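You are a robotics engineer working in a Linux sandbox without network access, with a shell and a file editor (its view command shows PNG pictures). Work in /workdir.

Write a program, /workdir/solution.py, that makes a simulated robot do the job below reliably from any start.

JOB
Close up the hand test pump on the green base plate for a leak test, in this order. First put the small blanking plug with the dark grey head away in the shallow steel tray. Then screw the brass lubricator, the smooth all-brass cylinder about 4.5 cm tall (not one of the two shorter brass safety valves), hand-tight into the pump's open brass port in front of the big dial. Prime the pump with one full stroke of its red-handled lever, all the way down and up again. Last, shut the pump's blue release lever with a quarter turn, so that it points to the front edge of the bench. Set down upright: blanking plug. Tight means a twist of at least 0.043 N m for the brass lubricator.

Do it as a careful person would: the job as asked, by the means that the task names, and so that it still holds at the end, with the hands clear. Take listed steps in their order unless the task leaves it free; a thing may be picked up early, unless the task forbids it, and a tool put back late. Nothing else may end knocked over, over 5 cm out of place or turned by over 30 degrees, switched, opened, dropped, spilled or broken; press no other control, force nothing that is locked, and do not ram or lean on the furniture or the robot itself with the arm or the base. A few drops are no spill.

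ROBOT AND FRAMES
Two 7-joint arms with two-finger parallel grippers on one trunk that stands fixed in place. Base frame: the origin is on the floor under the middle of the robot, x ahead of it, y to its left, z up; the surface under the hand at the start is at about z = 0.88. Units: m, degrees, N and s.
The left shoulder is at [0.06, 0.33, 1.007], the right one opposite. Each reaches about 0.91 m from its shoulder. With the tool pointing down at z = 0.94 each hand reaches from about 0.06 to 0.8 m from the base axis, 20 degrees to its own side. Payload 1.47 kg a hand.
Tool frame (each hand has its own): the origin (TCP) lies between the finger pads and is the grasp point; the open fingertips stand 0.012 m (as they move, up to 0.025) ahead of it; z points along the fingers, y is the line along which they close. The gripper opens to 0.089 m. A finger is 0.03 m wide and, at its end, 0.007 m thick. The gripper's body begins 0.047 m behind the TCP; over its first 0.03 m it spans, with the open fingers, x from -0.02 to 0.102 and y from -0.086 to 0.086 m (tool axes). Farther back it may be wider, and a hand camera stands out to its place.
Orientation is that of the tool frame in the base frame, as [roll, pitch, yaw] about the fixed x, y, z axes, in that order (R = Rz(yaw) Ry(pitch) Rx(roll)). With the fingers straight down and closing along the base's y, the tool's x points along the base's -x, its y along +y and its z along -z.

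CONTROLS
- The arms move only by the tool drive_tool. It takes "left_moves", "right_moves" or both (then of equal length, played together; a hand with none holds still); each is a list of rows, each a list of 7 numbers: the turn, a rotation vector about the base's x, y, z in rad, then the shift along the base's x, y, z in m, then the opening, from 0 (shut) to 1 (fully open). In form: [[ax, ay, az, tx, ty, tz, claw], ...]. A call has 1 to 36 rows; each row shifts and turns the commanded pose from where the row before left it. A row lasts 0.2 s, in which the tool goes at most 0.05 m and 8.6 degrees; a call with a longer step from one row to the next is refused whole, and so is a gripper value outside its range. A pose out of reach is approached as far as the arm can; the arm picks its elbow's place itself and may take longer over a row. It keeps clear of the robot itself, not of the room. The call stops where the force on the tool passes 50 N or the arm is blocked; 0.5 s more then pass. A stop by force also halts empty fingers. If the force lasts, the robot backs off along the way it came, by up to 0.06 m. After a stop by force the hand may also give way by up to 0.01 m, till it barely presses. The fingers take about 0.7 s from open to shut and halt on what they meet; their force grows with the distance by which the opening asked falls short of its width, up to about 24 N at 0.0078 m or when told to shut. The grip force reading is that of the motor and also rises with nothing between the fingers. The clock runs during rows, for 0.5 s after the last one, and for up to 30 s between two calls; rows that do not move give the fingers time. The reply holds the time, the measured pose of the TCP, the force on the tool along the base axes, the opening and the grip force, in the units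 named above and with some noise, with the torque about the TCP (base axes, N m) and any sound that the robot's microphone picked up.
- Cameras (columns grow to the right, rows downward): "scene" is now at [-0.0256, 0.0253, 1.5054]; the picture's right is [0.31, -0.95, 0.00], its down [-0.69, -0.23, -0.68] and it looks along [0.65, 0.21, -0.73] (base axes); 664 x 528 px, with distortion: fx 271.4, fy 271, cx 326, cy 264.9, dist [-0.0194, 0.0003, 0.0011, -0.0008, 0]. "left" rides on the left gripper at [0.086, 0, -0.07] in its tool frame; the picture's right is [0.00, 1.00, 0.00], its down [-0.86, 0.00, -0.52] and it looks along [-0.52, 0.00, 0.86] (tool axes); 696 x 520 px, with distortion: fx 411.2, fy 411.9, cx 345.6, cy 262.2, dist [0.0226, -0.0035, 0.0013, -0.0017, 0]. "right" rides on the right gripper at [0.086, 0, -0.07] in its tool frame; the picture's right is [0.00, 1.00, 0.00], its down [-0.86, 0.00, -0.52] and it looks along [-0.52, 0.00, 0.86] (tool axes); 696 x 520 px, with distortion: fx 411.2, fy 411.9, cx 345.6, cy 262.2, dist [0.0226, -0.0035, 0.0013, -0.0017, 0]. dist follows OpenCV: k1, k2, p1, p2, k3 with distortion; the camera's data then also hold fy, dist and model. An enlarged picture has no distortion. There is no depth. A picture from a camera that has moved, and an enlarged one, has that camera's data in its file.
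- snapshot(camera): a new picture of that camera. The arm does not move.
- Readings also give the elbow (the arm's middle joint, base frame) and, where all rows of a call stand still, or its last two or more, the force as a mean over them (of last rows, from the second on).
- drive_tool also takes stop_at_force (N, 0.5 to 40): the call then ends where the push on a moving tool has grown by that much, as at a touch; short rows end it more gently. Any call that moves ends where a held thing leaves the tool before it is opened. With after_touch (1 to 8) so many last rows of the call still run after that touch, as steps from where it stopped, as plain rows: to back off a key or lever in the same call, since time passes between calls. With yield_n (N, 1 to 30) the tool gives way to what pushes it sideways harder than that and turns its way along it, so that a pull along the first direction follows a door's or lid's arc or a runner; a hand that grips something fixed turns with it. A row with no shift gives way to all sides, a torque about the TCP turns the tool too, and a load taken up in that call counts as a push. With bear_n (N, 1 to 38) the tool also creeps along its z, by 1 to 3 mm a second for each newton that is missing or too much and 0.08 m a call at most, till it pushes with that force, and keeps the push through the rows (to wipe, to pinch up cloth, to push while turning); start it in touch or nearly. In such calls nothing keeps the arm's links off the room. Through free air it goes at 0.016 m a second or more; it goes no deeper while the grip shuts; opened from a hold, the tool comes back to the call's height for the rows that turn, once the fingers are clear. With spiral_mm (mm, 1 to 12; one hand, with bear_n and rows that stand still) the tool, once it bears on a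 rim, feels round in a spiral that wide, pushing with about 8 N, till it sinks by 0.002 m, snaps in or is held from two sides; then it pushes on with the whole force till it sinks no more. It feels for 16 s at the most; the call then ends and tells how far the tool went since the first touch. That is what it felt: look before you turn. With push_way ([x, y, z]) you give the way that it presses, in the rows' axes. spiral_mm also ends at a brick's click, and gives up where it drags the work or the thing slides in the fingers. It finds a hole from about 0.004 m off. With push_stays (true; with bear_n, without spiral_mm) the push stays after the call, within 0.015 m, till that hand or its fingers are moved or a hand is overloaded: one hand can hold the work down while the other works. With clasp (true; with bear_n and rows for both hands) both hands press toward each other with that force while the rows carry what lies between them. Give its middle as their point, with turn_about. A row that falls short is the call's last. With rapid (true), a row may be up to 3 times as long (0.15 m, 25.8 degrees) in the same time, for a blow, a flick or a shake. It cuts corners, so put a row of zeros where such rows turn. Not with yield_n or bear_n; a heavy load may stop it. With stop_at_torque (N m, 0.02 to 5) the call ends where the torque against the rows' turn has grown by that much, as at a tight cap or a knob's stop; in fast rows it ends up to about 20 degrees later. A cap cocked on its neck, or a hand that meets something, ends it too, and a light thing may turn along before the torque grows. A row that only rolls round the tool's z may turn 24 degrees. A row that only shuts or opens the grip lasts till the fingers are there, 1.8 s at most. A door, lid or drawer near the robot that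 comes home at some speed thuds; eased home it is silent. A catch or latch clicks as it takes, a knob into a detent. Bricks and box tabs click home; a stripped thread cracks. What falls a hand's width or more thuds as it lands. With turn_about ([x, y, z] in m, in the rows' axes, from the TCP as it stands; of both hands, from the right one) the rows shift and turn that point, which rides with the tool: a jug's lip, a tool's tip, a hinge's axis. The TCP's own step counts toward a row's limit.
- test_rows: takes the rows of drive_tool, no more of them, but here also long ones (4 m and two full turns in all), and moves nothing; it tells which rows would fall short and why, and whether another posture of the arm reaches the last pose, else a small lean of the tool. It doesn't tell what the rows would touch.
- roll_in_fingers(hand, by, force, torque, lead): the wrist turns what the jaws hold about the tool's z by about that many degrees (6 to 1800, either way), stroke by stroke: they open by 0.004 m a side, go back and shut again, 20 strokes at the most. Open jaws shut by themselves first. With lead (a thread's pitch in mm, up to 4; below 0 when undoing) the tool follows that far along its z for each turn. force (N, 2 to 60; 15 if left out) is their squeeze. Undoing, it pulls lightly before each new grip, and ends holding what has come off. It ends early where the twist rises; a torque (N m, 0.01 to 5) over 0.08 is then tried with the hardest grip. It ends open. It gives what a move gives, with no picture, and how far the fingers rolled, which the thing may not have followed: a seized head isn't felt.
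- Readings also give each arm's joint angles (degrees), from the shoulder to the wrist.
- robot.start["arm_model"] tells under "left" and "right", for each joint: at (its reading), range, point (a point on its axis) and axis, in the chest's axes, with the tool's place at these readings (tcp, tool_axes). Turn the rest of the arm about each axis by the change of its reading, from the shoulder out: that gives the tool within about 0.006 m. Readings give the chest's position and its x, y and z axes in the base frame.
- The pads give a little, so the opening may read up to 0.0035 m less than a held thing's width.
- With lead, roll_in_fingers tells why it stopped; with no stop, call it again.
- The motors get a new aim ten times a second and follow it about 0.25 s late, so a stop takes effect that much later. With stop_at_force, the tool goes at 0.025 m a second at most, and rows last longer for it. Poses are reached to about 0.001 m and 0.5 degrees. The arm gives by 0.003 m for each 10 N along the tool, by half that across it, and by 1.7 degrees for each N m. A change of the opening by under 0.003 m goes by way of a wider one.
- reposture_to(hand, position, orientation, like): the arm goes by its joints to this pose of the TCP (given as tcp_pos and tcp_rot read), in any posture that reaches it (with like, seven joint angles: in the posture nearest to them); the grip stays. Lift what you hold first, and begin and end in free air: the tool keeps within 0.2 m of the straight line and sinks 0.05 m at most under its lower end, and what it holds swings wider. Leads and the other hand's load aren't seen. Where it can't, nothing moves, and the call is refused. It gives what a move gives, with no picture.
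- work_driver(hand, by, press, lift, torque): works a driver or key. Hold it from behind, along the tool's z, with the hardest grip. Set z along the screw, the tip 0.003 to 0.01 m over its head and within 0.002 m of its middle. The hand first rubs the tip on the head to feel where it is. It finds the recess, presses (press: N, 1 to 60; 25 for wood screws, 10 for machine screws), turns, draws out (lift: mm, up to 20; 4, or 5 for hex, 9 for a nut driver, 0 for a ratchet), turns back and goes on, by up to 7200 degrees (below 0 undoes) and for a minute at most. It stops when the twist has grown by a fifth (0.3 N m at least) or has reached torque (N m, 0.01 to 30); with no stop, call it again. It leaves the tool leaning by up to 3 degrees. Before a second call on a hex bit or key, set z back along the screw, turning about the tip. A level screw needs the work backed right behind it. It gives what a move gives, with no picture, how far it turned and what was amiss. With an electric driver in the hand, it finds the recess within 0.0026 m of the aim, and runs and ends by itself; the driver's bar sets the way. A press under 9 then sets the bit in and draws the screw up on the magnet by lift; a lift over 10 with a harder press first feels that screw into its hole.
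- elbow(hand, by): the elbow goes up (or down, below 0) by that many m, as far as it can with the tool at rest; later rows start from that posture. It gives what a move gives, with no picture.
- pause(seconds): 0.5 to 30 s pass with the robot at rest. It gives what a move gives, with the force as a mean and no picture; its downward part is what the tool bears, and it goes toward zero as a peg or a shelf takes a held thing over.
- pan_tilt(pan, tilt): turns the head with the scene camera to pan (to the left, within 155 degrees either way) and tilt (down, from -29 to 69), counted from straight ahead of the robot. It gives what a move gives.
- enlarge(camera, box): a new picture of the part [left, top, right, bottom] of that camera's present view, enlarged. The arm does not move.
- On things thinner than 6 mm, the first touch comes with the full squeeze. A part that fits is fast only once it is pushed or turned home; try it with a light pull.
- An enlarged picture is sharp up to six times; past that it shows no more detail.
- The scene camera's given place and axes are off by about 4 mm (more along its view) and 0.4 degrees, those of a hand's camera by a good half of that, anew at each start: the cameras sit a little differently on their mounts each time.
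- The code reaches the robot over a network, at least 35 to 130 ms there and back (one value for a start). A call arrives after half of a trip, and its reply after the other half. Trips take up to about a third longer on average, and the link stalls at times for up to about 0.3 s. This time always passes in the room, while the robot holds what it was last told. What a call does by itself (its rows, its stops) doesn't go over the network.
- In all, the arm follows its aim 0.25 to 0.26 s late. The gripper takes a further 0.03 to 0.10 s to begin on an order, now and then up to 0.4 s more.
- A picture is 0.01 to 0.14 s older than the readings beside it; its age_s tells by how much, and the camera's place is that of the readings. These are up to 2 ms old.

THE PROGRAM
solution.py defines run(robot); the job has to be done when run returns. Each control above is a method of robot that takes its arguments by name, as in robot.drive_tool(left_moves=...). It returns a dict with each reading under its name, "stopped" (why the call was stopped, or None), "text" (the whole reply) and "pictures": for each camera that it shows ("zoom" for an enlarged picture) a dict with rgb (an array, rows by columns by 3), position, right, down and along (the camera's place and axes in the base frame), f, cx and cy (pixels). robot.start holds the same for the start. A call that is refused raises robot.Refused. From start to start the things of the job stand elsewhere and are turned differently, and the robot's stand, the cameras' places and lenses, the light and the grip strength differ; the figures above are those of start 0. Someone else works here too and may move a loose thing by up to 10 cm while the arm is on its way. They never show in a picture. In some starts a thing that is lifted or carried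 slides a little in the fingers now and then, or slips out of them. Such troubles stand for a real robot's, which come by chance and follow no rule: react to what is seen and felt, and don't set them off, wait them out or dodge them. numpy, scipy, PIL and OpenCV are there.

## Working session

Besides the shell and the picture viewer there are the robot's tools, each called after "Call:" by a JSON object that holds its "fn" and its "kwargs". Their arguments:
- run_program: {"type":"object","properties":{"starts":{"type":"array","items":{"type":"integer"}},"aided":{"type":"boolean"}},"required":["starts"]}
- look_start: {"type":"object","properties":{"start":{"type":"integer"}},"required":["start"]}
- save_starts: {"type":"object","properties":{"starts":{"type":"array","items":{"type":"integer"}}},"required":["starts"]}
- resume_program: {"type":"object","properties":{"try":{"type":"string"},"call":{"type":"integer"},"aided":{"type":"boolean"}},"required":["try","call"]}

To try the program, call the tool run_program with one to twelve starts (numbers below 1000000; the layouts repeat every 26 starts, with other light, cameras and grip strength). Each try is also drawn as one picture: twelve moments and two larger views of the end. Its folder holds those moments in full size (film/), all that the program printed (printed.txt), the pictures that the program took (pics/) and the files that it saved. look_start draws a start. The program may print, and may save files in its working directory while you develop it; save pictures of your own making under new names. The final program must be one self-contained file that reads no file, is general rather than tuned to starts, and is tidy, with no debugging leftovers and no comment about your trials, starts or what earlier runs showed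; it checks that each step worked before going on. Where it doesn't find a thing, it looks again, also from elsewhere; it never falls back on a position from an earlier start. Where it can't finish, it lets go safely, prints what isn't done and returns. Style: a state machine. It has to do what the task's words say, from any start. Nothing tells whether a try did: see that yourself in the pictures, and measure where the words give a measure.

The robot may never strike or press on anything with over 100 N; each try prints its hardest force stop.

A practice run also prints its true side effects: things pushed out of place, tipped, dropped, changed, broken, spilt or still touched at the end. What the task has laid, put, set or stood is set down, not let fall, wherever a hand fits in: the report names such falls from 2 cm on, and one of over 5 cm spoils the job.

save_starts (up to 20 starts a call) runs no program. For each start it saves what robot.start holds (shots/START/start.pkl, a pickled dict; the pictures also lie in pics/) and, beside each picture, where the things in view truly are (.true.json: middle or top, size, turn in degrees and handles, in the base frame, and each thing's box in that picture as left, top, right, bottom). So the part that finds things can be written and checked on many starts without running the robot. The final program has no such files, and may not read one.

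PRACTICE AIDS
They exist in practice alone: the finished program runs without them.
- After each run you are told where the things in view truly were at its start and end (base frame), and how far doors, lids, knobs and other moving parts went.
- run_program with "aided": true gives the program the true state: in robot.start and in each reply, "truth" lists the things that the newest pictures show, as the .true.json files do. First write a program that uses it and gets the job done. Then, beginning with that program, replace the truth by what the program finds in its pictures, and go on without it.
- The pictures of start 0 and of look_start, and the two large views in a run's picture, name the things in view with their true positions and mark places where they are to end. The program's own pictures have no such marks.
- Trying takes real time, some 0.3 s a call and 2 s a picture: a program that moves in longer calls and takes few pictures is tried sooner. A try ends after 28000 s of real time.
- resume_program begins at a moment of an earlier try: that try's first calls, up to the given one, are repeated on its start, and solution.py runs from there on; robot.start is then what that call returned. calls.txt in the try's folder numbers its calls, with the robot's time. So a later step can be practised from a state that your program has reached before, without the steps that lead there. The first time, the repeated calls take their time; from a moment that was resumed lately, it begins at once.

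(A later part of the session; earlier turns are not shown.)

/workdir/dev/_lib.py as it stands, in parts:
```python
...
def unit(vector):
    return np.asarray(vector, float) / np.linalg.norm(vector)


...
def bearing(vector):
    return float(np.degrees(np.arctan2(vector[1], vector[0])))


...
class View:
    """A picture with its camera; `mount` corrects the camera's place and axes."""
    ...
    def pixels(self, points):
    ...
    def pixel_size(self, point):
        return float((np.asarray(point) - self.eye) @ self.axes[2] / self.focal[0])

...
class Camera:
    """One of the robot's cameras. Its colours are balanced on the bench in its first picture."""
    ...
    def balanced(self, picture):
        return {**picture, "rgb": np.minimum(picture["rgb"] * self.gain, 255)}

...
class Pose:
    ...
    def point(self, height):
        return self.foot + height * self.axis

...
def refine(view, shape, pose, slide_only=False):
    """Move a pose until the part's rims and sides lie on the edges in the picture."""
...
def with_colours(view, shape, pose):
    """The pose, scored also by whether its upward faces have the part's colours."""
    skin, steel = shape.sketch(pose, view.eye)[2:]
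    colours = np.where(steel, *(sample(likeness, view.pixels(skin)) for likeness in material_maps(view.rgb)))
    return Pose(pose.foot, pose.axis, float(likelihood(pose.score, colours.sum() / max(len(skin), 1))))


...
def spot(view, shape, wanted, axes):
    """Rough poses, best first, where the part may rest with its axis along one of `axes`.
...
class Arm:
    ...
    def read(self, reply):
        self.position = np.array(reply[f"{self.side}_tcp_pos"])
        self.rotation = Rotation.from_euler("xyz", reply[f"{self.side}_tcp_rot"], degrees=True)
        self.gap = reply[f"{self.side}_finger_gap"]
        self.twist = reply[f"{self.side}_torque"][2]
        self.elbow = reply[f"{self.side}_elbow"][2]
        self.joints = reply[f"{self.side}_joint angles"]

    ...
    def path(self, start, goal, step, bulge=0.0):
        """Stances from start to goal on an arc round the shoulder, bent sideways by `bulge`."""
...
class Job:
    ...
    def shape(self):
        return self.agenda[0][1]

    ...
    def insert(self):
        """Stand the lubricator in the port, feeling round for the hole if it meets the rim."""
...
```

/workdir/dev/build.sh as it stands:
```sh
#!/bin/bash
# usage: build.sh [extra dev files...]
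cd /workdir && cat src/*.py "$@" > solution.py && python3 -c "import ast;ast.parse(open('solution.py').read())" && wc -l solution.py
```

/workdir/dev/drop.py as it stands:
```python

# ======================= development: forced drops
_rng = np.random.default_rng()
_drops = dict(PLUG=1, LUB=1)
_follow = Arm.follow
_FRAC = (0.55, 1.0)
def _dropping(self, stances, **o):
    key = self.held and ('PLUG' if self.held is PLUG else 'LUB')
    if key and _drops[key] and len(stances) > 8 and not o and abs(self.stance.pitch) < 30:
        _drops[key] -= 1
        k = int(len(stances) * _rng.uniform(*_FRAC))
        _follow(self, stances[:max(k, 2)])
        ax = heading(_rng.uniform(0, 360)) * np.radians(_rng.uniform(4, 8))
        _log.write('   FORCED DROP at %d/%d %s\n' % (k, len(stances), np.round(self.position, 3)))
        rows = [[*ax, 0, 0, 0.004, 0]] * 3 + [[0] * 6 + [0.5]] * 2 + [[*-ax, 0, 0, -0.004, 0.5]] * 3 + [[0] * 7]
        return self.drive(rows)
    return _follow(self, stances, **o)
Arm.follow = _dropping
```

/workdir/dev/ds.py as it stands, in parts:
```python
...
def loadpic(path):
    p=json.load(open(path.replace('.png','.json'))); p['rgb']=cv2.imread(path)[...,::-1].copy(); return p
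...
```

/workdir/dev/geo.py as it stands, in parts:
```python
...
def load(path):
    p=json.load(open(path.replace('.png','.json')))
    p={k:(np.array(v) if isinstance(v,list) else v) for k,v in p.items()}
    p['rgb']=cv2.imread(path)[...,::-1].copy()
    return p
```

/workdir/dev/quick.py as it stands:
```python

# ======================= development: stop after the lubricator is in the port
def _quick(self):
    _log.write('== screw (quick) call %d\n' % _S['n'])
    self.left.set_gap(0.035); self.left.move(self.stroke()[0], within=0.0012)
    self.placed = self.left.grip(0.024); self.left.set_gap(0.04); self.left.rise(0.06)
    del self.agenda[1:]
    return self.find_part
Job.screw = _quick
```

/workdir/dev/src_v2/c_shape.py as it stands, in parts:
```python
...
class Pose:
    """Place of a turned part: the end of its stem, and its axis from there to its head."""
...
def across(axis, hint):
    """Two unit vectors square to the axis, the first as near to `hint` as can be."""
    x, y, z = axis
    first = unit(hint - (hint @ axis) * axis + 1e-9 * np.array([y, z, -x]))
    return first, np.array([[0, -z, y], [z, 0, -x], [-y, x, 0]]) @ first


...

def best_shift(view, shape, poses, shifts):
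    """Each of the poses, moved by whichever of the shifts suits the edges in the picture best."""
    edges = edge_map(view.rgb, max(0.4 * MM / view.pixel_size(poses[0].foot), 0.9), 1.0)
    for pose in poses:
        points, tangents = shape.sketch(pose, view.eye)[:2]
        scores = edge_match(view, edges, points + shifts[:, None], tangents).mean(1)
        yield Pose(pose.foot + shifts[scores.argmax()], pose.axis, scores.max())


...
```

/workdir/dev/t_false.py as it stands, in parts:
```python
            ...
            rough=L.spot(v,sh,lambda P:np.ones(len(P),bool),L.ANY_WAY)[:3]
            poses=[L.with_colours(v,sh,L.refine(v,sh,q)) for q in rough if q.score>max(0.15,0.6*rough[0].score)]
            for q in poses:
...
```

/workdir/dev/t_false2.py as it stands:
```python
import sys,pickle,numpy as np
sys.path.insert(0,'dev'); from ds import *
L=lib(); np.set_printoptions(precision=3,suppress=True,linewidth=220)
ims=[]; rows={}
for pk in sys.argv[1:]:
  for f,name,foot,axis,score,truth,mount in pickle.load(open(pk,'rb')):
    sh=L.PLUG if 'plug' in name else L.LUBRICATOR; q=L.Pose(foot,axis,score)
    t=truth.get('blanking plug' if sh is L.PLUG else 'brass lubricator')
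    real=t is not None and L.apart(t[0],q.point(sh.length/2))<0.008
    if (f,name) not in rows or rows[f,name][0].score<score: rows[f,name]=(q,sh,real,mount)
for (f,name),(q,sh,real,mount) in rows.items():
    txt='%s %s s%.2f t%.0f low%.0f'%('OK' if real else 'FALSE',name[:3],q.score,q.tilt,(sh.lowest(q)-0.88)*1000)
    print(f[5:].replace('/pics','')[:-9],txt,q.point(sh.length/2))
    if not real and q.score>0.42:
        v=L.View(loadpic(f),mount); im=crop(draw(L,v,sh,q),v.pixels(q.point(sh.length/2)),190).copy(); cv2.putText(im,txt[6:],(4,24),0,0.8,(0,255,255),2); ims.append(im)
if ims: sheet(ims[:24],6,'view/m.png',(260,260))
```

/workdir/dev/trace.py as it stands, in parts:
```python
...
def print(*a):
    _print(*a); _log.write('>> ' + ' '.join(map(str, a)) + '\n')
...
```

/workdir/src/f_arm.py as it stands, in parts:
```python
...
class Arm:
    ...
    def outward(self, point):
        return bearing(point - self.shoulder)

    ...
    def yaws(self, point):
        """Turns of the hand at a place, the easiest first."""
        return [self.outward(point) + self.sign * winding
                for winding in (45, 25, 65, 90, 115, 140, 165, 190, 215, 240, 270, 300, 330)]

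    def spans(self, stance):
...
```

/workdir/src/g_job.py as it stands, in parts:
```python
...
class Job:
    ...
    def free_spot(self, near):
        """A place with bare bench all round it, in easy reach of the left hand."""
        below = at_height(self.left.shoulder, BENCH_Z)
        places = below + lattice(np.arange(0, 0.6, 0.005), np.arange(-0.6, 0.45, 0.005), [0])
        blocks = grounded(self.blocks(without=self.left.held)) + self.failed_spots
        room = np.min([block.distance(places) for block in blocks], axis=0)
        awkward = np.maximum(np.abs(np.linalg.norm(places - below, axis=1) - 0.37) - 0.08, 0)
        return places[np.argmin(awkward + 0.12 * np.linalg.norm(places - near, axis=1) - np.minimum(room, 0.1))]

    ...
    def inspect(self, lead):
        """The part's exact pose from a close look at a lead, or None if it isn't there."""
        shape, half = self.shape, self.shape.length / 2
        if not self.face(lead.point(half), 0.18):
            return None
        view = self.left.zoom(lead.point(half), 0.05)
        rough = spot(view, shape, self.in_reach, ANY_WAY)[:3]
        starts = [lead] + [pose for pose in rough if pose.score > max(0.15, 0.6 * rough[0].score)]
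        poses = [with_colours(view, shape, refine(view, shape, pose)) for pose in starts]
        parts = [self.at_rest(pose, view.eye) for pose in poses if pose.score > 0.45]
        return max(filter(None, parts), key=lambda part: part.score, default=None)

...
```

View /workdir/view/m.png

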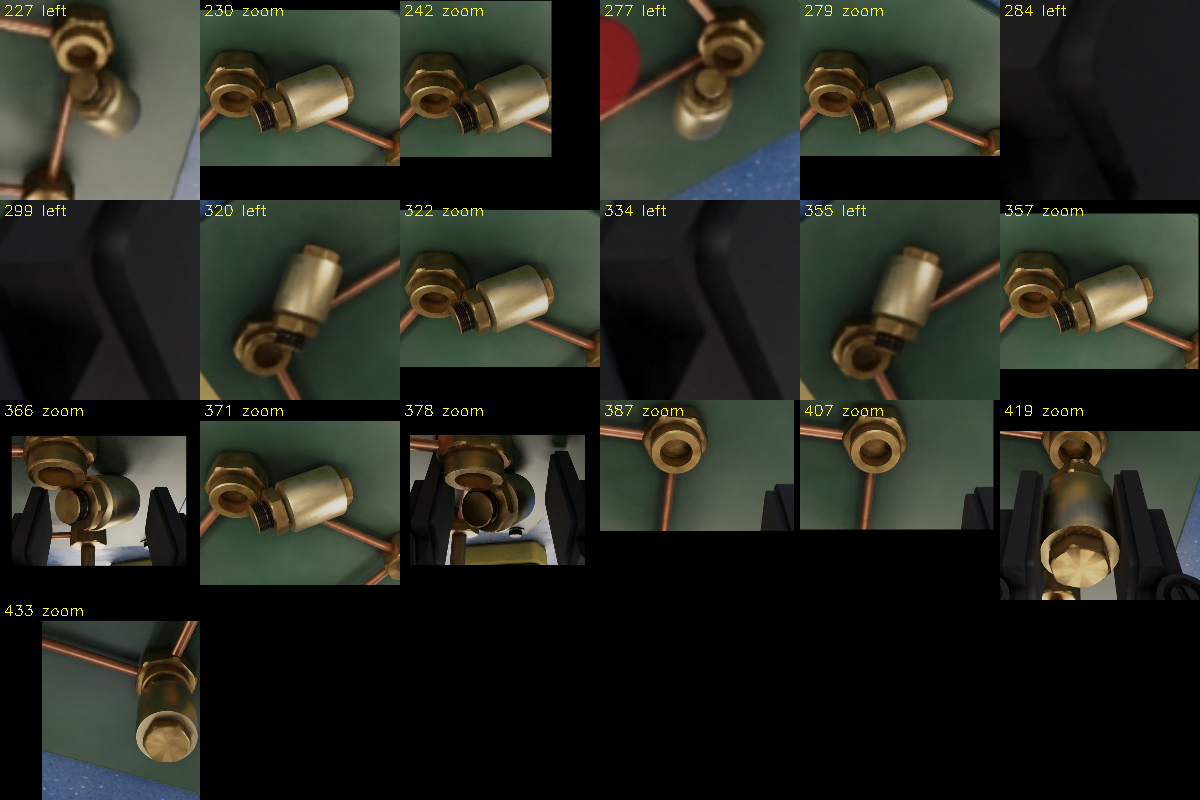

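```bash
cd /workdir && cat > dev/t_prop2.py <<'EOF'
import sys,glob,re,ast,pickle,numpy as np,time
sys.path.insert(0,'dev'); from ds import *
L=lib(); np.set_printoptions(precision=3,suppress=True,linewidth=220)
d='runs/022_start2'
keep,mount=pickle.load(open('dev/prop.pkl','rb'))
cam=L.Camera(type('R',(),{'start':{'pictures':{'left':loadpic(d+'/pics/113_left.png')}}})(),'left')
T=np.array([0.621,0.029,0.906])
for i in (0,1,2,3,4,7,8,11):
    f=keep[i]; v=L.View(cam.balanced(loadpic(f)),mount); t=time.time()
    R=L.spot(v,L.LUBRICATOR,lambda P:np.ones(len(P),bool),L.ANY_WAY)
    print(f,'%.1fs'%(time.time()-t))
    for q in R[:7]:
        t=time.time()
        s=''
        if 'zoom' in f:
            r=L.with_colours(v,L.LUBRICATOR,L.refine(v,L.LUBRICATOR,q))
            s='-> %s t%.0f h%.0f s%.2f %.1fs'%(r.point(.0225),r.tilt,L.bearing(r.axis),r.score,time.time()-t)
        print('   ',q.point(.0225),'t%.0f h%.0f s%.2f'%(q.tilt,L.bearing(q.axis),q.score),'*' if np.linalg.norm(v.pixels(q.point(.0225))-v.pixels(T))*v.pixel_size(T)<0.008 else ' ',s)
EOF
python3 dev/t_prop2.py
```

```text
runs/022_start2/pics/364_left.png 3.8s
    [0.578 0.015 0.902] t0 h0 s0.54   
    [0.584 0.014 0.902] t180 h-180 s0.51   
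    [ 0.708 -0.081  0.902] t0 h0 s0.43   
    [ 0.725 -0.083  0.892] t90 h174 s0.43   
    [ 0.708 -0.081  0.902] t180 h-180 s0.39   
    [0.622 0.023 0.892] t90 h-168 s0.36   
    [0.822 0.102 0.892] t90 h-72 s0.35   
runs/022_start2/pics/367_zoom.png 0.5s
    [0.632 0.018 0.892] t90 h60 s0.33 * -> [0.634 0.015 0.887] t92 h62 s0.26 0.6s
    [0.593 0.014 0.892] t90 h-60 s0.25   -> [ 0.603 -0.008  0.869] t89 h-64 s0.22 0.5s
    [0.605 0.006 0.892] t90 h-18 s0.24   -> [0.607 0.002 0.888] t91 h-17 s0.19 0.5s
    [0.587 0.028 0.902] t180 h-180 s0.23   -> [0.588 0.033 0.903] t176 h76 s0.29 0.6s
    [0.639 0.029 0.892] t90 h-132 s0.23   -> [0.633 0.037 0.9  ] t83 h-126 s0.21 0.6s
    [0.59  0.032 0.902] t0 h0 s0.23   -> [0.587 0.033 0.902] t2 h-13 s0.29 0.8s
    [0.6   0.018 0.892] t90 h-108 s0.21   -> [0.605 0.008 0.881] t91 h-108 s0.16 0.5s
runs/022_start2/pics/380_zoom.png 0.5s
    [0.587 0.03  0.902] t180 h-180 s0.29   -> [0.587 0.028 0.899] t176 h156 s0.29 0.6s
    [0.617 0.003 0.892] t90 h162 s0.29   -> [0.614 0.008 0.897] t84 h162 s0.28 0.6s
    [0.609 0.003 0.892] t90 h-12 s0.23   -> [0.608 0.003 0.892] t98 h-14 s0.19 0.5s
    [0.603 0.007 0.892] t90 h-150 s0.23   -> [0.605 0.004 0.89 ] t90 h-146 s0.16 0.4s
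    [0.637 0.032 0.892] t90 h-84 s0.22   -> [0.645 0.026 0.883] t89 h-86 s0.13 0.5s
    [0.6   0.017 0.892] t90 h-102 s0.21   -> [0.601 0.017 0.891] t94 h-95 s0.18 0.6s
    [0.596 0.011 0.892] t90 h126 s0.21   -> [ 0.605 -0.005  0.877] t97 h122 s0.15 0.6s
runs/022_start2/pics/418_left.png 2.8s
    [0.586 0.009 0.902] t180 h-180 s0.48   
    [ 0.577 -0.154  0.902] t0 h0 s0.46   
    [ 0.701 -0.079  0.902] t0 h0 s0.43   
    [ 0.574 -0.154  0.902] t180 h-180 s0.42   
    [0.585 0.009 0.902] t0 h0 s0.42   
    [ 0.72  -0.073  0.892] t90 h-168 s0.38   
    [ 0.703 -0.078  0.902] t180 h-180 s0.38   
runs/022_start2/pics/420_zoom.png 0.3s
    [0.632 0.017 0.892] t90 h60 s0.28 * -> [0.633 0.017 0.891] t93 h64 s0.25 0.5s
    [0.593 0.013 0.892] t90 h-60 s0.27   -> [ 0.601 -0.007  0.874] t88 h-65 s0.21 0.6s
    [0.615 0.002 0.892] t90 h156 s0.25   -> [ 0.616 -0.001  0.889] t79 h155 s0.27 0.5s
    [0.606 0.004 0.892] t90 h-18 s0.25   -> [0.607 0.002 0.89 ] t90 h-17 s0.19 0.5s
    [0.634 0.022 0.892] t90 h102 s0.23 * -> [ 0.652 -0.003  0.868] t85 h105 s0.29 0.7s
    [0.6   0.017 0.892] t90 h-108 s0.22   -> [0.603 0.013 0.887] t92 h-107 s0.16 0.5s
    [0.636 0.029 0.892] t90 h-96 s0.22   -> [0.645 0.019 0.881] t87 h-100 s0.19 0.5s
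runs/022_start2/pics/464_left.png 2.8s
    [0.596 0.023 0.902] t180 h-180 s0.47   
    [0.622 0.024 0.892] t90 h48 s0.39 * 
    [0.595 0.026 0.902] t0 h0 s0.37   
    [ 0.695 -0.085  0.902] t0 h0 s0.35   
    [ 0.321 -0.168  0.892] t90 h66 s0.34   
    [ 0.551 -0.046  0.892] t90 h-102 s0.33   
    [ 0.698 -0.09   0.902] t180 h-180 s0.33   
runs/022_start2/pics/466_zoom.png 0.2s
    [0.631 0.018 0.892] t90 h60 s0.33 * -> [0.632 0.017 0.89 ] t91 h60 s0.28 0.4s
    [0.589 0.03  0.902] t180 h-180 s0.28   -> [0.588 0.034 0.903] t176 h78 s0.29 0.6s
    [0.606 0.006 0.892] t90 h-18 s0.24   -> [0.608 0.001 0.887] t91 h-17 s0.18 0.5s
    [0.599 0.018 0.892] t90 h-102 s0.23   -> [0.605 0.008 0.882] t90 h-109 s0.17 0.5s
    [0.639 0.029 0.892] t90 h-132 s0.23   -> [0.633 0.037 0.901] t83 h-126 s0.21 0.6s
    [0.594 0.012 0.892] t90 h114 s0.23   -> [0.595 0.008 0.887] t88 h113 s0.16 0.5s
    [0.593 0.014 0.892] t90 h-60 s0.23   -> [ 0.603 -0.008  0.87 ] t89 h-65 s0.21 0.6s
runs/022_start2/pics/502_zoom.png 0.3s
    [0.631 0.018 0.892] t90 h60 s0.33 * -> [0.632 0.017 0.889] t91 h60 s0.29 0.5s
    [0.589 0.029 0.902] t180 h-180 s0.28   -> [0.588 0.032 0.903] t177 h68 s0.32 0.7s
    [0.604 0.006 0.892] t90 h-18 s0.25   -> [0.607 0.002 0.888] t91 h-17 s0.20 0.6s
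    [0.589 0.032 0.902] t0 h0 s0.24   -> [0.588 0.026 0.897] t6 h19 s0.29 0.6s
    [0.593 0.013 0.892] t90 h126 s0.23   -> [0.597 0.004 0.882] t90 h128 s0.15 0.6s
    [0.593 0.014 0.892] t90 h-60 s0.22   -> [ 0.602 -0.008  0.87 ] t88 h-64 s0.23 0.6s
    [0.626 0.029 0.892] t90 h-24 s0.21   -> [0.615 0.043 0.908] t98 h-31 s0.18 0.5s
```

```bash
cd /workdir && python3 - <<'EOF'
import re
p='src/c_shape.py'; s=open(p).read()
s=s.replace('''def best_shift(view, shape, poses, shifts):''','''def propped_up(shape, pose, eye):
    """The poses that look much like a lying one, but have one end of the part raised on something."""
    middle = pose.point(shape.length / 2)
    towards = across(pose.axis, eye - middle)[0]
    axes = [] if pose.axis[2] else [unit(pose.axis + lean * towards) for lean in (-0.45, 0.45)]
    return [Pose(middle + 0.012 * unit(eye - middle) - axis * shape.length / 2, axis) for axis in axes]


def best_shift(view, shape, poses, shifts):''')
open(p,'w').write(s)
EOF
cat > dev/t_prop3.py <<'EOF'
import sys,glob,re,ast,pickle,numpy as np,time
sys.path.insert(0,'dev'); from ds import *
L=lib(); np.set_printoptions(precision=3,suppress=True,linewidth=220)
d='runs/022_start2'
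keep,mount=pickle.load(open('dev/prop.pkl','rb'))
cam=L.Camera(type('R',(),{'start':{'pictures':{'left':loadpic(d+'/pics/113_left.png')}}})(),'left')
T=np.array([0.621,0.029,0.906]); sh=L.LUBRICATOR
for i in (1,2,4,8,11,13):
    f=keep[i]; v=L.View(cam.balanced(loadpic(f)),mount); t=time.time()
    R=L.spot(v,sh,lambda P:np.ones(len(P),bool),L.ANY_WAY)
    print(f,'%.1fs'%(time.time()-t))
    for q0 in R[:3]:
      for q in [q0]+L.propped_up(sh,q0,v.eye):
        t=time.time()
        r=L.with_colours(v,sh,L.refine(v,sh,q))
        s='-> %s t%.0f h%.0f s%.2f %.1fs'%(r.point(.0225),r.tilt,L.bearing(r.axis),r.score,time.time()-t)
        print('   ',q.point(.0225),'t%.0f h%.0f s%.2f'%(q.tilt,L.bearing(q.axis),q.score),'*' if np.linalg.norm(v.pixels(q.point(.0225))-v.pixels(T))*v.pixel_size(T)<0.008 else ' ',s)
EOF
python3 dev/t_prop3.py
```

```text
runs/022_start2/pics/367_zoom.png 0.5s
    [0.632 0.018 0.892] t90 h60 s0.33 * -> [0.634 0.015 0.887] t92 h62 s0.26 0.5s
    [0.627 0.025 0.9  ] t107 h43 s0.00 * -> [0.623 0.027 0.904] t113 h38 s0.56 0.7s
    [0.627 0.025 0.9  ] t73 h77 s0.00 * -> [0.626 0.027 0.902] t72 h81 s0.25 0.5s
    [0.593 0.014 0.892] t90 h-60 s0.25   -> [ 0.603 -0.008  0.869] t89 h-64 s0.22 0.7s
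    [0.59  0.022 0.901] t114 h-63 s0.00   -> [0.598 0.002 0.887] t98 h-71 s0.15 0.6s
    [0.59  0.022 0.901] t66 h-57 s0.00   -> [0.595 0.015 0.89 ] t71 h-60 s0.16 0.5s
    [0.605 0.006 0.892] t90 h-18 s0.24   -> [0.607 0.002 0.888] t91 h-17 s0.19 0.6s
    [0.601 0.014 0.9  ] t109 h-33 s0.00   -> [0.602 0.014 0.901] t110 h-24 s0.24 0.5s
    [0.601 0.014 0.9  ] t71 h-3 s0.00   -> [0.602 0.016 0.902] t59 h-21 s0.16 0.7s
runs/022_start2/pics/380_zoom.png 0.5s
    [0.587 0.03  0.902] t180 h-180 s0.29   -> [0.587 0.028 0.899] t176 h156 s0.29 0.6s
    [0.617 0.003 0.892] t90 h162 s0.29   -> [0.614 0.008 0.897] t84 h162 s0.28 0.6s
    [0.612 0.011 0.9  ] t109 h177 s0.00   -> [0.607 0.014 0.909] t118 h178 s0.07 0.6s
    [0.612 0.011 0.9  ] t71 h147 s0.00   -> [0.614 0.006 0.895] t80 h155 s0.26 0.6s
    [0.609 0.003 0.892] t90 h-12 s0.23   -> [0.608 0.003 0.892] t98 h-14 s0.19 0.6s
    [0.604 0.011 0.9  ] t108 h-28 s0.00   -> [0.6   0.015 0.902] t114 h-26 s0.24 0.6s
    [0.604 0.011 0.9  ] t72 h4 s0.00   -> [0.601 0.017 0.906] t73 h-2 s0.11 0.5s
runs/022_start2/pics/420_zoom.png 0.3s
    [0.632 0.017 0.892] t90 h60 s0.28 * -> [0.633 0.017 0.891] t93 h64 s0.25 0.5s
    [0.627 0.025 0.9  ] t107 h42 s0.00 * -> [0.623 0.027 0.904] t112 h39 s0.59 0.6s
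    [0.627 0.025 0.9  ] t73 h78 s0.00 * -> [0.626 0.025 0.9  ] t70 h80 s0.26 0.6s
    [0.593 0.013 0.892] t90 h-60 s0.27   -> [ 0.601 -0.007  0.874] t88 h-65 s0.21 0.7s
    [0.59  0.021 0.9  ] t114 h-64 s0.00   -> [ 0.601 -0.009  0.87 ] t113 h-72 s0.05 0.6s
    [0.59  0.021 0.9  ] t66 h-56 s0.00   -> [0.591 0.028 0.908] t62 h-59 s0.11 0.6s
    [0.615 0.002 0.892] t90 h156 s0.25   -> [ 0.616 -0.001  0.889] t79 h155 s0.27 0.6s
    [0.611 0.01  0.9  ] t109 h171 s0.00   -> [0.607 0.016 0.906] t103 h156 s0.13 0.6s
    [0.611 0.01  0.9  ] t71 h141 s0.00   -> [0.611 0.006 0.896] t73 h139 s0.20 0.6s
runs/022_start2/pics/466_zoom.png 0.3s
    [0.631 0.018 0.892] t90 h60 s0.33 * -> [0.632 0.017 0.89 ] t91 h60 s0.28 0.5s
    [0.626 0.025 0.9  ] t107 h43 s0.00 * -> [0.624 0.027 0.903] t111 h40 s0.57 0.6s
    [0.626 0.025 0.9  ] t73 h77 s0.00 * -> [0.626 0.026 0.901] t72 h77 s0.25 0.5s
    [0.589 0.03  0.902] t180 h-180 s0.28   -> [0.588 0.034 0.903] t176 h78 s0.29 0.6s
    [0.606 0.006 0.892] t90 h-18 s0.24   -> [0.608 0.001 0.887] t91 h-17 s0.18 0.5s
    [0.602 0.014 0.9  ] t109 h-34 s0.00   -> [0.603 0.012 0.9  ] t110 h-25 s0.24 0.6s
    [0.602 0.014 0.9  ] t71 h-2 s0.00   -> [0.603 0.014 0.901] t79 h-24 s0.14 0.7s
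runs/022_start2/pics/502_zoom.png 0.3s
    [0.631 0.018 0.892] t90 h60 s0.33 * -> [0.632 0.017 0.889] t91 h60 s0.29 0.5s
    [0.626 0.025 0.9  ] t107 h43 s0.00 * -> [0.624 0.026 0.903] t111 h40 s0.54 0.5s
    [0.626 0.025 0.9  ] t73 h77 s0.00 * -> [0.625 0.027 0.902] t71 h81 s0.24 0.5s
    [0.589 0.029 0.902] t180 h-180 s0.28   -> [0.588 0.032 0.903] t177 h68 s0.32 0.6s
    [0.604 0.006 0.892] t90 h-18 s0.25   -> [0.607 0.002 0.888] t91 h-17 s0.20 0.5s
    [0.601 0.014 0.9  ] t109 h-33 s0.00   -> [0.604 0.006 0.895] t109 h-35 s0.19 0.5s
    [0.601 0.014 0.9  ] t71 h-3 s0.00   -> [0.604 0.    0.886] t57 h-8 s0.13 0.6s
runs/022_start2/pics/517_zoom.png 0.4s
    [0.63  0.019 0.892] t90 h60 s0.32 * -> [0.632 0.017 0.889] t91 h62 s0.26 0.5s
    [0.626 0.026 0.901] t108 h43 s0.00 * -> [0.623 0.027 0.904] t111 h39 s0.60 0.6s
    [0.626 0.026 0.901] t72 h77 s0.00 * -> [0.625 0.025 0.9  ] t72 h73 s0.25 0.6s
    [0.592 0.025 0.902] t180 h-180 s0.25   -> [0.593 0.02  0.901] t175 h-80 s0.26 0.5s
    [0.589 0.029 0.902] t0 h0 s0.23   -> [0.589 0.029 0.899] t4 h7 s0.30 0.5s
```

```bash
cd /workdir && python3 - <<'EOF'
p='src/g_job.py'; s=open(p).read()
old='''        starts = [lead] + [pose for pose in rough if pose.score > max(0.15, 0.6 * rough[0].score)]
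'''
new='''        rough = [pose for pose in rough if pose.score > max(0.15, 0.6 * rough[0].score)]
        starts = [lead, *rough, *chain(*(propped_up(shape, pose, view.eye) for pose in rough))]
'''
assert old in s; s=s.replace(old,new)
old='np.minimum(room, 0.1))]'
assert old in s; s=s.replace(old,'np.minimum(room, 0.15))]')
open(p,'w').write(s)
p='src/f_arm.py'; s=open(p).read()
old='''        """Turns of the hand at a place, the easiest first."""
        return [self.outward(point) + self.sign * winding
                for winding in (45, 25, 65, 90, 115, 140, 165, 190, 215, 240, 270, 300, 330)]
'''
new='''        """Turns of the hand at a place, the easiest first, or those that swing a held part least."""
        windings = [45, 25, 65, 90, 115, 140, 165, 190, 215, 240, 270, 300, 330]
        if self.held:
            windings.sort(key=lambda winding: abs(winding - self.winding(self.stance)))
        return [self.outward(point) + self.sign * winding for winding in windings]
'''
assert old in s; s=s.replace(old,new)
open(p,'w').write(s)
EOF
sed -i 's/poses=\[L.with_colours(v,sh,L.refine(v,sh,q)) for q in rough if q.score>max(0.15,0.6\*rough\[0\].score)\]/poses=[L.with_colours(v,sh,L.refine(v,sh,r)) for q in rough if q.score>max(0.15,0.6*rough[0].score) for r in L.propped_up(sh,q,v.eye)]/' dev/t_false.py && grep -n propped dev/t_false.py && (timeout 560 python3 dev/t_false.py dev/f1.pkl runs/021_start0 runs/021_start2 runs/021_start4 & timeout 560 python3 dev/t_false.py dev/f2.pkl runs/021_start5 runs/021_start7 runs/021_start8; wait); python3 dev/t_false2.py dev/f1.pkl dev/f2.pkl | grep -c OK;  python3 dev/t_false2.py dev/f1.pkl dev/f2.pkl | grep FALSE
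```

```text
26:            poses=[L.with_colours(v,sh,L.refine(v,sh,r)) for q in rough if q.score>max(0.15,0.6*rough[0].score) for r in L.propped_up(sh,q,v.eye)]
16
021_start2/125 FALSE lub s0.40 t76 low-1 [ 0.674 -0.035  0.892]
```

```bash
cd /workdir && cp -r src dev/src_v3 && dev/build.sh dev/trace.py dev/drop.py dev/quick.py
```

```text
1750 solution.py
```

Call:
{"fn": "run_program", "kwargs": {"starts": [12,13,14,15,16,17], "aided": true}}

```text
start 12: the program ran to its end; ended at 351 s after 148 calls; force stops 0; side effects: none; picture: runs/023_start12/film.png
truly, at the start (base frame, m): blanking plug middle [0.216, 0.389, 0.895], turned -54.0 degrees; steel parts tray top [0.313, 0.277, 0.883], turned 12.0 degrees; test port middle [0.595, 0.015, 0.898], turned -90.0 degrees; pump lever middle [0.584, -0.08, 1.033], turned to -0.0 degrees (shut 0.0, open 30.0); release lever middle [0.585, -0.181, 0.929], turned to 90.0 degrees (shut 0.0, open 90.0); rubber stamp middle [0.37, -0.106, 0.919], turned -80.0 degrees; brass lubricator middle [0.4, 0.144, 0.902], turned -90.0 degrees; pen middle [0.3, 0.014, 0.885], turned -85.0 degrees; index card middle [0.385, 0.029, 0.88], turned -87.0 degrees
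truly, at the end (base frame, m): blanking plug middle [0.311, 0.282, 0.899], turned 134.0 degrees; steel parts tray top [0.313, 0.277, 0.883], turned 12.0 degrees; test port middle [0.595, 0.015, 0.898], turned -90.0 degrees; pump lever middle [0.584, -0.08, 1.033], turned to -0.0 degrees (shut 0.0, open 30.0); release lever middle [0.585, -0.181, 0.929], turned to 90.0 degrees (shut 0.0, open 90.0); polishing mop middle [0.48, -0.44, 0.985], turned to 0.0 degrees (shut 0.0, open 360.0); polisher switch middle [0.412, -0.433, 0.908], turned to 0.0 degrees (shut 0.0, open 50.0); steel parts tray middle [0.313, 0.277, 0.891], turned 102.0 degrees; ink pad middle [0.29, -0.475, 0.888], turned -90.0 degrees; rubber stamp middle [0.37, -0.106, 0.919], turned -80.0 degrees; pressure gauge middle [0.552, 0.483, 0.89], turned -89.0 degrees; thick copper pipe middle [0.544, 0.505, 0.887], turned -90.0 degrees
truly, parts that move: pump lever turns from 0 (shut) to 30 (open) degrees: -0 at the start, -0 to -0 on the way, -0 at the end; release lever turns from 0 (shut) to 90 (open) degrees: 90 at the start, 90 to 90 on the way, 90 at the end; polishing mop turns from 0 (shut) to 360 (open) degrees: 0 at the start, 0 to 0 on the way, 0 at the end; polisher switch turns from 0 (shut) to 50 (open) degrees: 0 at the start, 0 to 0 on the way, 0 at the end; valve adjuster turns from -180 (shut) to 180 (open) degrees: 0 at the start, 0 to 0 on the way, 0 at the end; valve adjuster turns from -180 (shut) to 180 (open) degrees: -0 at the start, -0 to -0 on the way, -0 at the end; gauge needle turns from 0 (shut) to 272 (open) degrees: -0 at the start, -0 to -0 on the way, -0 at the end; pump ram slides from -1 (shut) to 20 (open) mm: 0 at the start, 0 to 0 on the way, 0 at the end
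Setback: the blanking plug slipped out of the fingers.
Done: blanking plug stood in the tray.
Setback: the lubricator slipped out of the fingers.
Done: lubricator screwed in hand-tight.
calls 148 t 350.9

start 13: the program ran to its end; ended at 292 s after 143 calls; force stops 0; side effects: none; picture: runs/023_start13/film.png
truly, at the start (base frame, m): blanking plug middle [0.326, 0.244, 0.895], turned 52.0 degrees; steel parts tray top [0.502, 0.231, 0.883], turned -36.0 degrees; test port middle [0.595, 0.015, 0.898], turned -90.0 degrees; pump lever middle [0.584, -0.08, 1.033], turned to -0.0 degrees (shut 0.0, open 30.0); release lever middle [0.585, -0.181, 0.929], turned to 90.0 degrees (shut 0.0, open 90.0); pen middle [0.388, -0.08, 0.885], turned -85.0 degrees; rubber stamp middle [0.458, -0.2, 0.919], turned -80.0 degrees; brass lubricator middle [0.488, 0.05, 0.902], turned -90.0 degrees; index card middle [0.473, -0.065, 0.88], turned -87.0 degrees; steel parts tray middle [0.502, 0.231, 0.891], turned 54.0 degrees
truly, at the end (base frame, m): blanking plug middle [0.504, 0.231, 0.899], turned 57.0 degrees; steel parts tray top [0.503, 0.23, 0.883], turned -36.0 degrees; test port middle [0.595, 0.015, 0.898], turned -90.0 degrees; pump lever middle [0.584, -0.08, 1.033], turned to -0.0 degrees (shut 0.0, open 30.0); release lever middle [0.585, -0.181, 0.929], turned to 90.0 degrees (shut 0.0, open 90.0); polishing mop middle [0.48, -0.44, 0.985], turned to 0.0 degrees (shut 0.0, open 360.0); polisher switch middle [0.412, -0.433, 0.908], turned to 0.0 degrees (shut 0.0, open 50.0); ink pad middle [0.29, -0.475, 0.888], turned -90.0 degrees; rubber stamp middle [0.458, -0.2, 0.919], turned -80.0 degrees; union nut on the bent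 pipe middle [0.525, 0.436, 0.885], turned -90.0 degrees; pressure gauge middle [0.552, 0.483, 0.89], turned -89.0 degrees; thick copper pipe middle [0.544, 0.505, 0.887], turned -90.0 degrees
truly, parts that move: pump lever turns from 0 (shut) to 30 (open) degrees: -0 at the start, -0 to -0 on the way, -0 at the end; release lever turns from 0 (shut) to 90 (open) degrees: 90 at the start, 90 to 90 on the way, 90 at the end; polishing mop turns from 0 (shut) to 360 (open) degrees: 0 at the start, 0 to 0 on the way, 0 at the end; polisher switch turns from 0 (shut) to 50 (open) degrees: 0 at the start, 0 to 0 on the way, 0 at the end; valve adjuster turns from -180 (shut) to 180 (open) degrees: -0 at the start, -0 to -0 on the way, -0 at the end; gauge needle turns from 0 (shut) to 272 (open) degrees: -0 at the start, -0 to -0 on the way, -0 at the end; pump ram slides from -1 (shut) to 20 (open) mm: 0 at the start, 0 to 0 on the way, 0 at the end; valve lever turns from 0 (shut) to 60 (open) degrees: -0 at the start, -0 to -0 on the way, -0 at the end
Setback: the blanking plug slipped out of the fingers.
Done: blanking plug stood in the tray.
Setback: the left hand did not get to its place.
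Setback: the lubricator slipped out of the fingers.
Done: lubricator screwed in hand-tight.
calls 143 t 292.3

start 14: the program ran to its end; ended at 328 s after 159 calls; force stops 0; side effects: none; picture: runs/023_start14/film.png
truly, at the start (base frame, m): blanking plug middle [0.317, 0.28, 0.895], turned 12.0 degrees; steel parts tray top [0.611, 0.245, 0.883], turned 34.0 degrees; test port middle [0.595, 0.015, 0.898], turned -90.0 degrees; pump lever middle [0.584, -0.08, 1.033], turned to -0.0 degrees (shut 0.0, open 30.0); release lever middle [0.585, -0.181, 0.929], turned to 90.0 degrees (shut 0.0, open 90.0); pen middle [0.386, -0.08, 0.885], turned -85.0 degrees; rubber stamp middle [0.456, -0.2, 0.919], turned -80.0 degrees; brass lubricator middle [0.486, 0.05, 0.902], turned -90.0 degrees; index card middle [0.471, -0.065, 0.88], turned -87.0 degrees
truly, at the end (base frame, m): blanking plug middle [0.613, 0.244, 0.899], turned 161.0 degrees; steel parts tray top [0.613, 0.246, 0.883], turned 33.0 degrees; test port middle [0.595, 0.015, 0.898], turned -90.0 degrees; pump lever middle [0.584, -0.08, 1.033], turned to -0.0 degrees (shut 0.0, open 30.0); release lever middle [0.585, -0.181, 0.929], turned to 90.0 degrees (shut 0.0, open 90.0); polishing mop middle [0.48, -0.44, 0.985], turned to 0.0 degrees (shut 0.0, open 360.0); polisher switch middle [0.412, -0.433, 0.908], turned to 0.0 degrees (shut 0.0, open 50.0); ink pad middle [0.29, -0.475, 0.888], turned -90.0 degrees; rubber stamp middle [0.456, -0.2, 0.919], turned -80.0 degrees; pressure gauge middle [0.552, 0.483, 0.89], turned -89.0 degrees; thick copper pipe middle [0.544, 0.505, 0.887], turned -90.0 degrees
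truly, parts that move: pump lever turns from 0 (shut) to 30 (open) degrees: -0 at the start, -0 to -0 on the way, -0 at the end; release lever turns from 0 (shut) to 90 (open) degrees: 90 at the start, 90 to 90 on the way, 90 at the end; polishing mop turns from 0 (shut) to 360 (open) degrees: 0 at the start, 0 to 0 on the way, 0 at the end; polisher switch turns from 0 (shut) to 50 (open) degrees: 0 at the start, 0 to 0 on the way, 0 at the end; valve adjuster turns from -180 (shut) to 180 (open) degrees: -0 at the start, -0 to -0 on the way, -0 at the end; gauge needle turns from 0 (shut) to 272 (open) degrees: -0 at the start, -0 to -0 on the way, -0 at the end; pump ram slides from -1 (shut) to 20 (open) mm: 0 at the start, 0 to 0 on the way, 0 at the end; valve lever turns from 0 (shut) to 60 (open) degrees: -0 at the start, -0 to -0 on the way, -0 at the end
Setback: the blanking plug slipped out of the fingers.
Done: blanking plug stood in the tray.
Setback: the lubricator slipped out of the fingers.
Done: lubricator screwed in hand-tight.
calls 159 t 327.7

start 15: the program ran to its end; ended at 413 s after 200 calls; force stops 0; side effects: none; picture: runs/023_start15/film.png
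truly, at the start (base frame, m): blanking plug middle [0.269, 0.33, 0.895], turned -58.0 degrees; steel parts tray top [0.561, 0.179, 0.883], turned 113.0 degrees; test port middle [0.545, -0.035, 0.898], turned -90.0 degrees; pump lever middle [0.534, -0.13, 1.033], turned to -0.0 degrees (shut 0.0, open 30.0); release lever middle [0.535, -0.231, 0.929], turned to 90.0 degrees (shut 0.0, open 90.0); brass lubricator middle [0.396, 0.0, 0.902], turned -90.0 degrees; pen middle [0.296, -0.13, 0.885], turned -85.0 degrees; rubber stamp middle [0.366, -0.25, 0.919], turned -80.0 degrees; index card middle [0.381, -0.115, 0.88], turned -87.0 degrees
truly, at the end (base frame, m): blanking plug middle [0.559, 0.178, 0.899], turned 76.0 degrees; steel parts tray top [0.561, 0.179, 0.883], turned 113.0 degrees; test port middle [0.545, -0.035, 0.898], turned -90.0 degrees; pump lever middle [0.534, -0.13, 1.033], turned to -0.0 degrees (shut 0.0, open 30.0); release lever middle [0.535, -0.231, 0.929], turned to 90.0 degrees (shut 0.0, open 90.0); polishing mop middle [0.43, -0.49, 0.985], turned to 0.0 degrees (shut 0.0, open 360.0); rubber stamp middle [0.366, -0.25, 0.919], turned -80.0 degrees; polisher switch middle [0.362, -0.483, 0.908], turned to 0.0 degrees (shut 0.0, open 50.0); pressure gauge middle [0.502, 0.433, 0.89], turned -89.0 degrees; thick copper pipe middle [0.494, 0.455, 0.887], turned -90.0 degrees; pen middle [0.296, -0.13, 0.885], turned -85.0 degrees; ink pad middle [0.24, -0.525, 0.888], turned -90.0 degrees; thin copper pipe middle [0.52, 0.449, 0.882], turned -90.0 degrees; bent copper pipe middle [0.51, 0.367, 0.887], turned -90.0 degrees; index card middle [0.381, -0.115, 0.88], turned -87.0 degrees
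truly, parts that move: pump lever turns from 0 (shut) to 30 (open) degrees: -0 at the start, -0 to -0 on the way, -0 at the end; release lever turns from 0 (shut) to 90 (open) degrees: 90 at the start, 90 to 90 on the way, 90 at the end; polishing mop turns from 0 (shut) to 360 (open) degrees: 0 at the start, 0 to 0 on the way, 0 at the end; polisher switch turns from 0 (shut) to 50 (open) degrees: 0 at the start, 0 to 0 on the way, 0 at the end; valve adjuster turns from -180 (shut) to 180 (open) degrees: 0 at the start, 0 to 0 on the way, 0 at the end; gauge needle turns from 0 (shut) to 272 (open) degrees: -0 at the start, -0 to -0 on the way, -0 at the end; pump ram slides from -1 (shut) to 20 (open) mm: 0 at the start, 0 to 0 on the way, 0 at the end; blowdown spindle turns from 0 (shut) to 720 (open) degrees: 0 at the start, 0 to 0 on the way, 0 at the end
Setback: the blanking plug slipped out of the fingers.
Setback: the blanking plug was not where the fingers expected it.
Done: blanking plug stood in the tray.
Setback: the lubricator slipped out of the fingers.
Done: lubricator screwed in hand-tight.
calls 200 t 412.9

start 16: the program ran to its end; ended at 488 s after 200 calls; force stops 0; side effects: none; picture: runs/023_start16/film.png
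truly, at the start (base frame, m): blanking plug middle [0.352, 0.542, 0.895], turned -64.0 degrees; steel parts tray top [0.608, 0.172, 0.883], turned 17.0 degrees; test port middle [0.545, 0.015, 0.898], turned -90.0 degrees; pump lever middle [0.534, -0.08, 1.033], turned to -0.0 degrees (shut 0.0, open 30.0); release lever middle [0.535, -0.181, 0.929], turned to 90.0 degrees (shut 0.0, open 90.0); brass lubricator middle [0.35, 0.185, 0.902], turned -90.0 degrees; rubber stamp middle [0.32, -0.065, 0.919], turned -80.0 degrees; index card middle [0.335, 0.07, 0.88], turned -87.0 degrees; pen middle [0.25, 0.055, 0.885], turned -85.0 degrees; gauge needle middle [0.639, 0.023, 0.984], turned to -0.0 degrees (shut 0.0, open 272.0)
truly, at the end (base frame, m): blanking plug middle [0.608, 0.172, 0.899], turned -89.0 degrees; steel parts tray top [0.608, 0.172, 0.883], turned 17.0 degrees; test port middle [0.545, 0.015, 0.898], turned -90.0 degrees; pump lever middle [0.534, -0.08, 1.033], turned to -0.0 degrees (shut 0.0, open 30.0); release lever middle [0.535, -0.181, 0.929], turned to 90.0 degrees (shut 0.0, open 90.0); polishing mop middle [0.43, -0.44, 0.985], turned to 0.0 degrees (shut 0.0, open 360.0); polisher switch middle [0.362, -0.433, 0.908], turned to 0.0 degrees (shut 0.0, open 50.0); ink pad middle [0.24, -0.475, 0.888], turned -90.0 degrees; union nut on the bent pipe middle [0.475, 0.436, 0.885], turned -90.0 degrees; pressure gauge middle [0.502, 0.483, 0.89], turned -89.0 degrees; thick copper pipe middle [0.494, 0.505, 0.887], turned -90.0 degrees; bent copper pipe middle [0.51, 0.417, 0.887], turned -90.0 degrees; thin copper pipe middle [0.52, 0.499, 0.882], turned -90.0 degrees; rubber stamp middle [0.32, -0.065, 0.919], turned -80.0 degrees
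truly, parts that move: pump lever turns from 0 (shut) to 30 (open) degrees: -0 at the start, -0 to -0 on the way, -0 at the end; release lever turns from 0 (shut) to 90 (open) degrees: 90 at the start, 90 to 90 on the way, 90 at the end; gauge needle turns from 0 (shut) to 272 (open) degrees: -0 at the start, -0 to -0 on the way, -0 at the end; polishing mop turns from 0 (shut) to 360 (open) degrees: 0 at the start, 0 to 0 on the way, 0 at the end; polisher switch turns from 0 (shut) to 50 (open) degrees: 0 at the start, 0 to 0 on the way, 0 at the end; valve adjuster turns from -180 (shut) to 180 (open) degrees: 0 at the start, 0 to 0 on the way, 0 at the end; pump ram slides from -1 (shut) to 20 (open) mm: 0 at the start, 0 to 0 on the way, 0 at the end; valve lever turns from 0 (shut) to 60 (open) degrees: -0 at the start, -0 to -0 on the way, -0 at the end
Setback: the blanking plug slipped out of the fingers.
Done: blanking plug stood in the tray.
Setback: the lubricator slipped out of the fingers.
Setback: the lubricator was not where the fingers expected it.
Done: lubricator screwed in hand-tight.
calls 200 t 488.4

start 17: the program ran to its end; ended at 435 s after 198 calls; force stops 0; side effects: blank plug tipped; blank plug is still touched; blank plug was dropped, not set down; blanking plug was let fall 19 cm into its place; picture: runs/023_start17/film.png
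truly, at the start (base frame, m): blanking plug middle [0.372, 0.525, 0.895], turned -57.0 degrees; steel parts tray top [0.743, 0.169, 0.883], turned 4.0 degrees; test port middle [0.595, 0.015, 0.898], turned -90.0 degrees; pump lever middle [0.584, -0.08, 1.033], turned to -0.0 degrees (shut 0.0, open 30.0); release lever middle [0.585, -0.181, 0.929], turned to 90.0 degrees (shut 0.0, open 90.0); brass lubricator middle [0.4, 0.149, 0.902], turned -90.0 degrees; pen middle [0.3, 0.019, 0.885], turned -85.0 degrees; rubber stamp middle [0.37, -0.101, 0.919], turned -80.0 degrees; index card middle [0.385, 0.034, 0.88], turned -87.0 degrees
truly, at the end (base frame, m): blanking plug middle [0.138, 0.427, 0.751], turned 59.0 degrees; steel parts tray top [0.743, 0.169, 0.883], turned 4.0 degrees; test port middle [0.595, 0.015, 0.898], turned -90.0 degrees; pump lever middle [0.584, -0.08, 1.033], turned to -0.0 degrees (shut 0.0, open 30.0); release lever middle [0.585, -0.181, 0.929], turned to 90.0 degrees (shut 0.0, open 90.0); polishing mop middle [0.48, -0.44, 0.985], turned to 0.0 degrees (shut 0.0, open 360.0); polisher switch middle [0.412, -0.433, 0.908], turned to 0.0 degrees (shut 0.0, open 50.0); ink pad middle [0.29, -0.475, 0.888], turned -90.0 degrees; rubber stamp middle [0.37, -0.101, 0.919], turned -80.0 degrees; union nut on the bent pipe middle [0.525, 0.436, 0.885], turned -90.0 degrees; pressure gauge middle [0.552, 0.483, 0.89], turned -89.0 degrees; thick copper pipe middle [0.544, 0.505, 0.887], turned -90.0 degrees
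truly, parts that move: pump lever turns from 0 (shut) to 30 (open) degrees: -0 at the start, -0 to -0 on the way, -0 at the end; release lever turns from 0 (shut) to 90 (open) degrees: 90 at the start, 90 to 90 on the way, 90 at the end; polishing mop turns from 0 (shut) to 360 (open) degrees: 0 at the start, 0 to 0 on the way, 0 at the end; polisher switch turns from 0 (shut) to 50 (open) degrees: 0 at the start, 0 to 0 on the way, 0 at the end; valve lever turns from 0 (shut) to 60 (open) degrees: -0 at the start, -0 to -0 on the way, -0 at the end; gauge needle turns from 0 (shut) to 272 (open) degrees: -0 at the start, -0 to -0 on the way, -0 at the end; pump ram slides from -1 (shut) to 20 (open) mm: 0 at the start, 0 to 0 on the way, 0 at the end; blowdown spindle turns from 0 (shut) to 720 (open) degrees: 0 at the start, 0 to 0 on the way, 0 at the end
Setback: the blanking plug slipped out of the fingers.
Setback: the left hand did not get to its place.
Setback: the left hand did not get to its place.
Setback: the left hand did not get to its place.
Setback: the left hand did not get to its place.
Setback: the left hand did not get to its place.
Setback: the left hand did not get to its place.
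Setback: the left hand did not get to its place.
Setback: the left hand did not get to its place.
Setback: the left hand did not get to its place.
Setback: the left hand did not get to its place.
Setback: the left hand did not get to its place.
Setback: the left hand did not get to its place.
Setback: the left hand did not get to its place.
Setback: the left hand did not get to its place.
Setback: the left hand did not get to its place.
Setback: the left hand did not get to its place.
Setback: the left hand did not get to its place.
Setback: the left hand did not get to its place.
Setback: the left hand did not get to its place.
Setback: the left hand did not get to its place.
Setback: the left hand did not get to its place.
Setback: the left hand did not get to its place.
Setback: the left hand did not get to its place.
Setback: the left hand did not get to its place.
Setback: the left hand did not get to its place.
Setback: the left hand did not get to its place.
Setback: the left hand did not get to its place.
Setback: the left hand did not get to its place.
Setback: the left hand did not get to its place.
Stopping: too many attempts have failed.
Not done: blanking plug stood in the tray.
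Not done: lubricator screwed in hand-tight.
Not done: pump primed with one full stroke.
Not done: release lever shut.
Not done: blanking plug seen in the tray at the end.
calls 198 t 434.7
```

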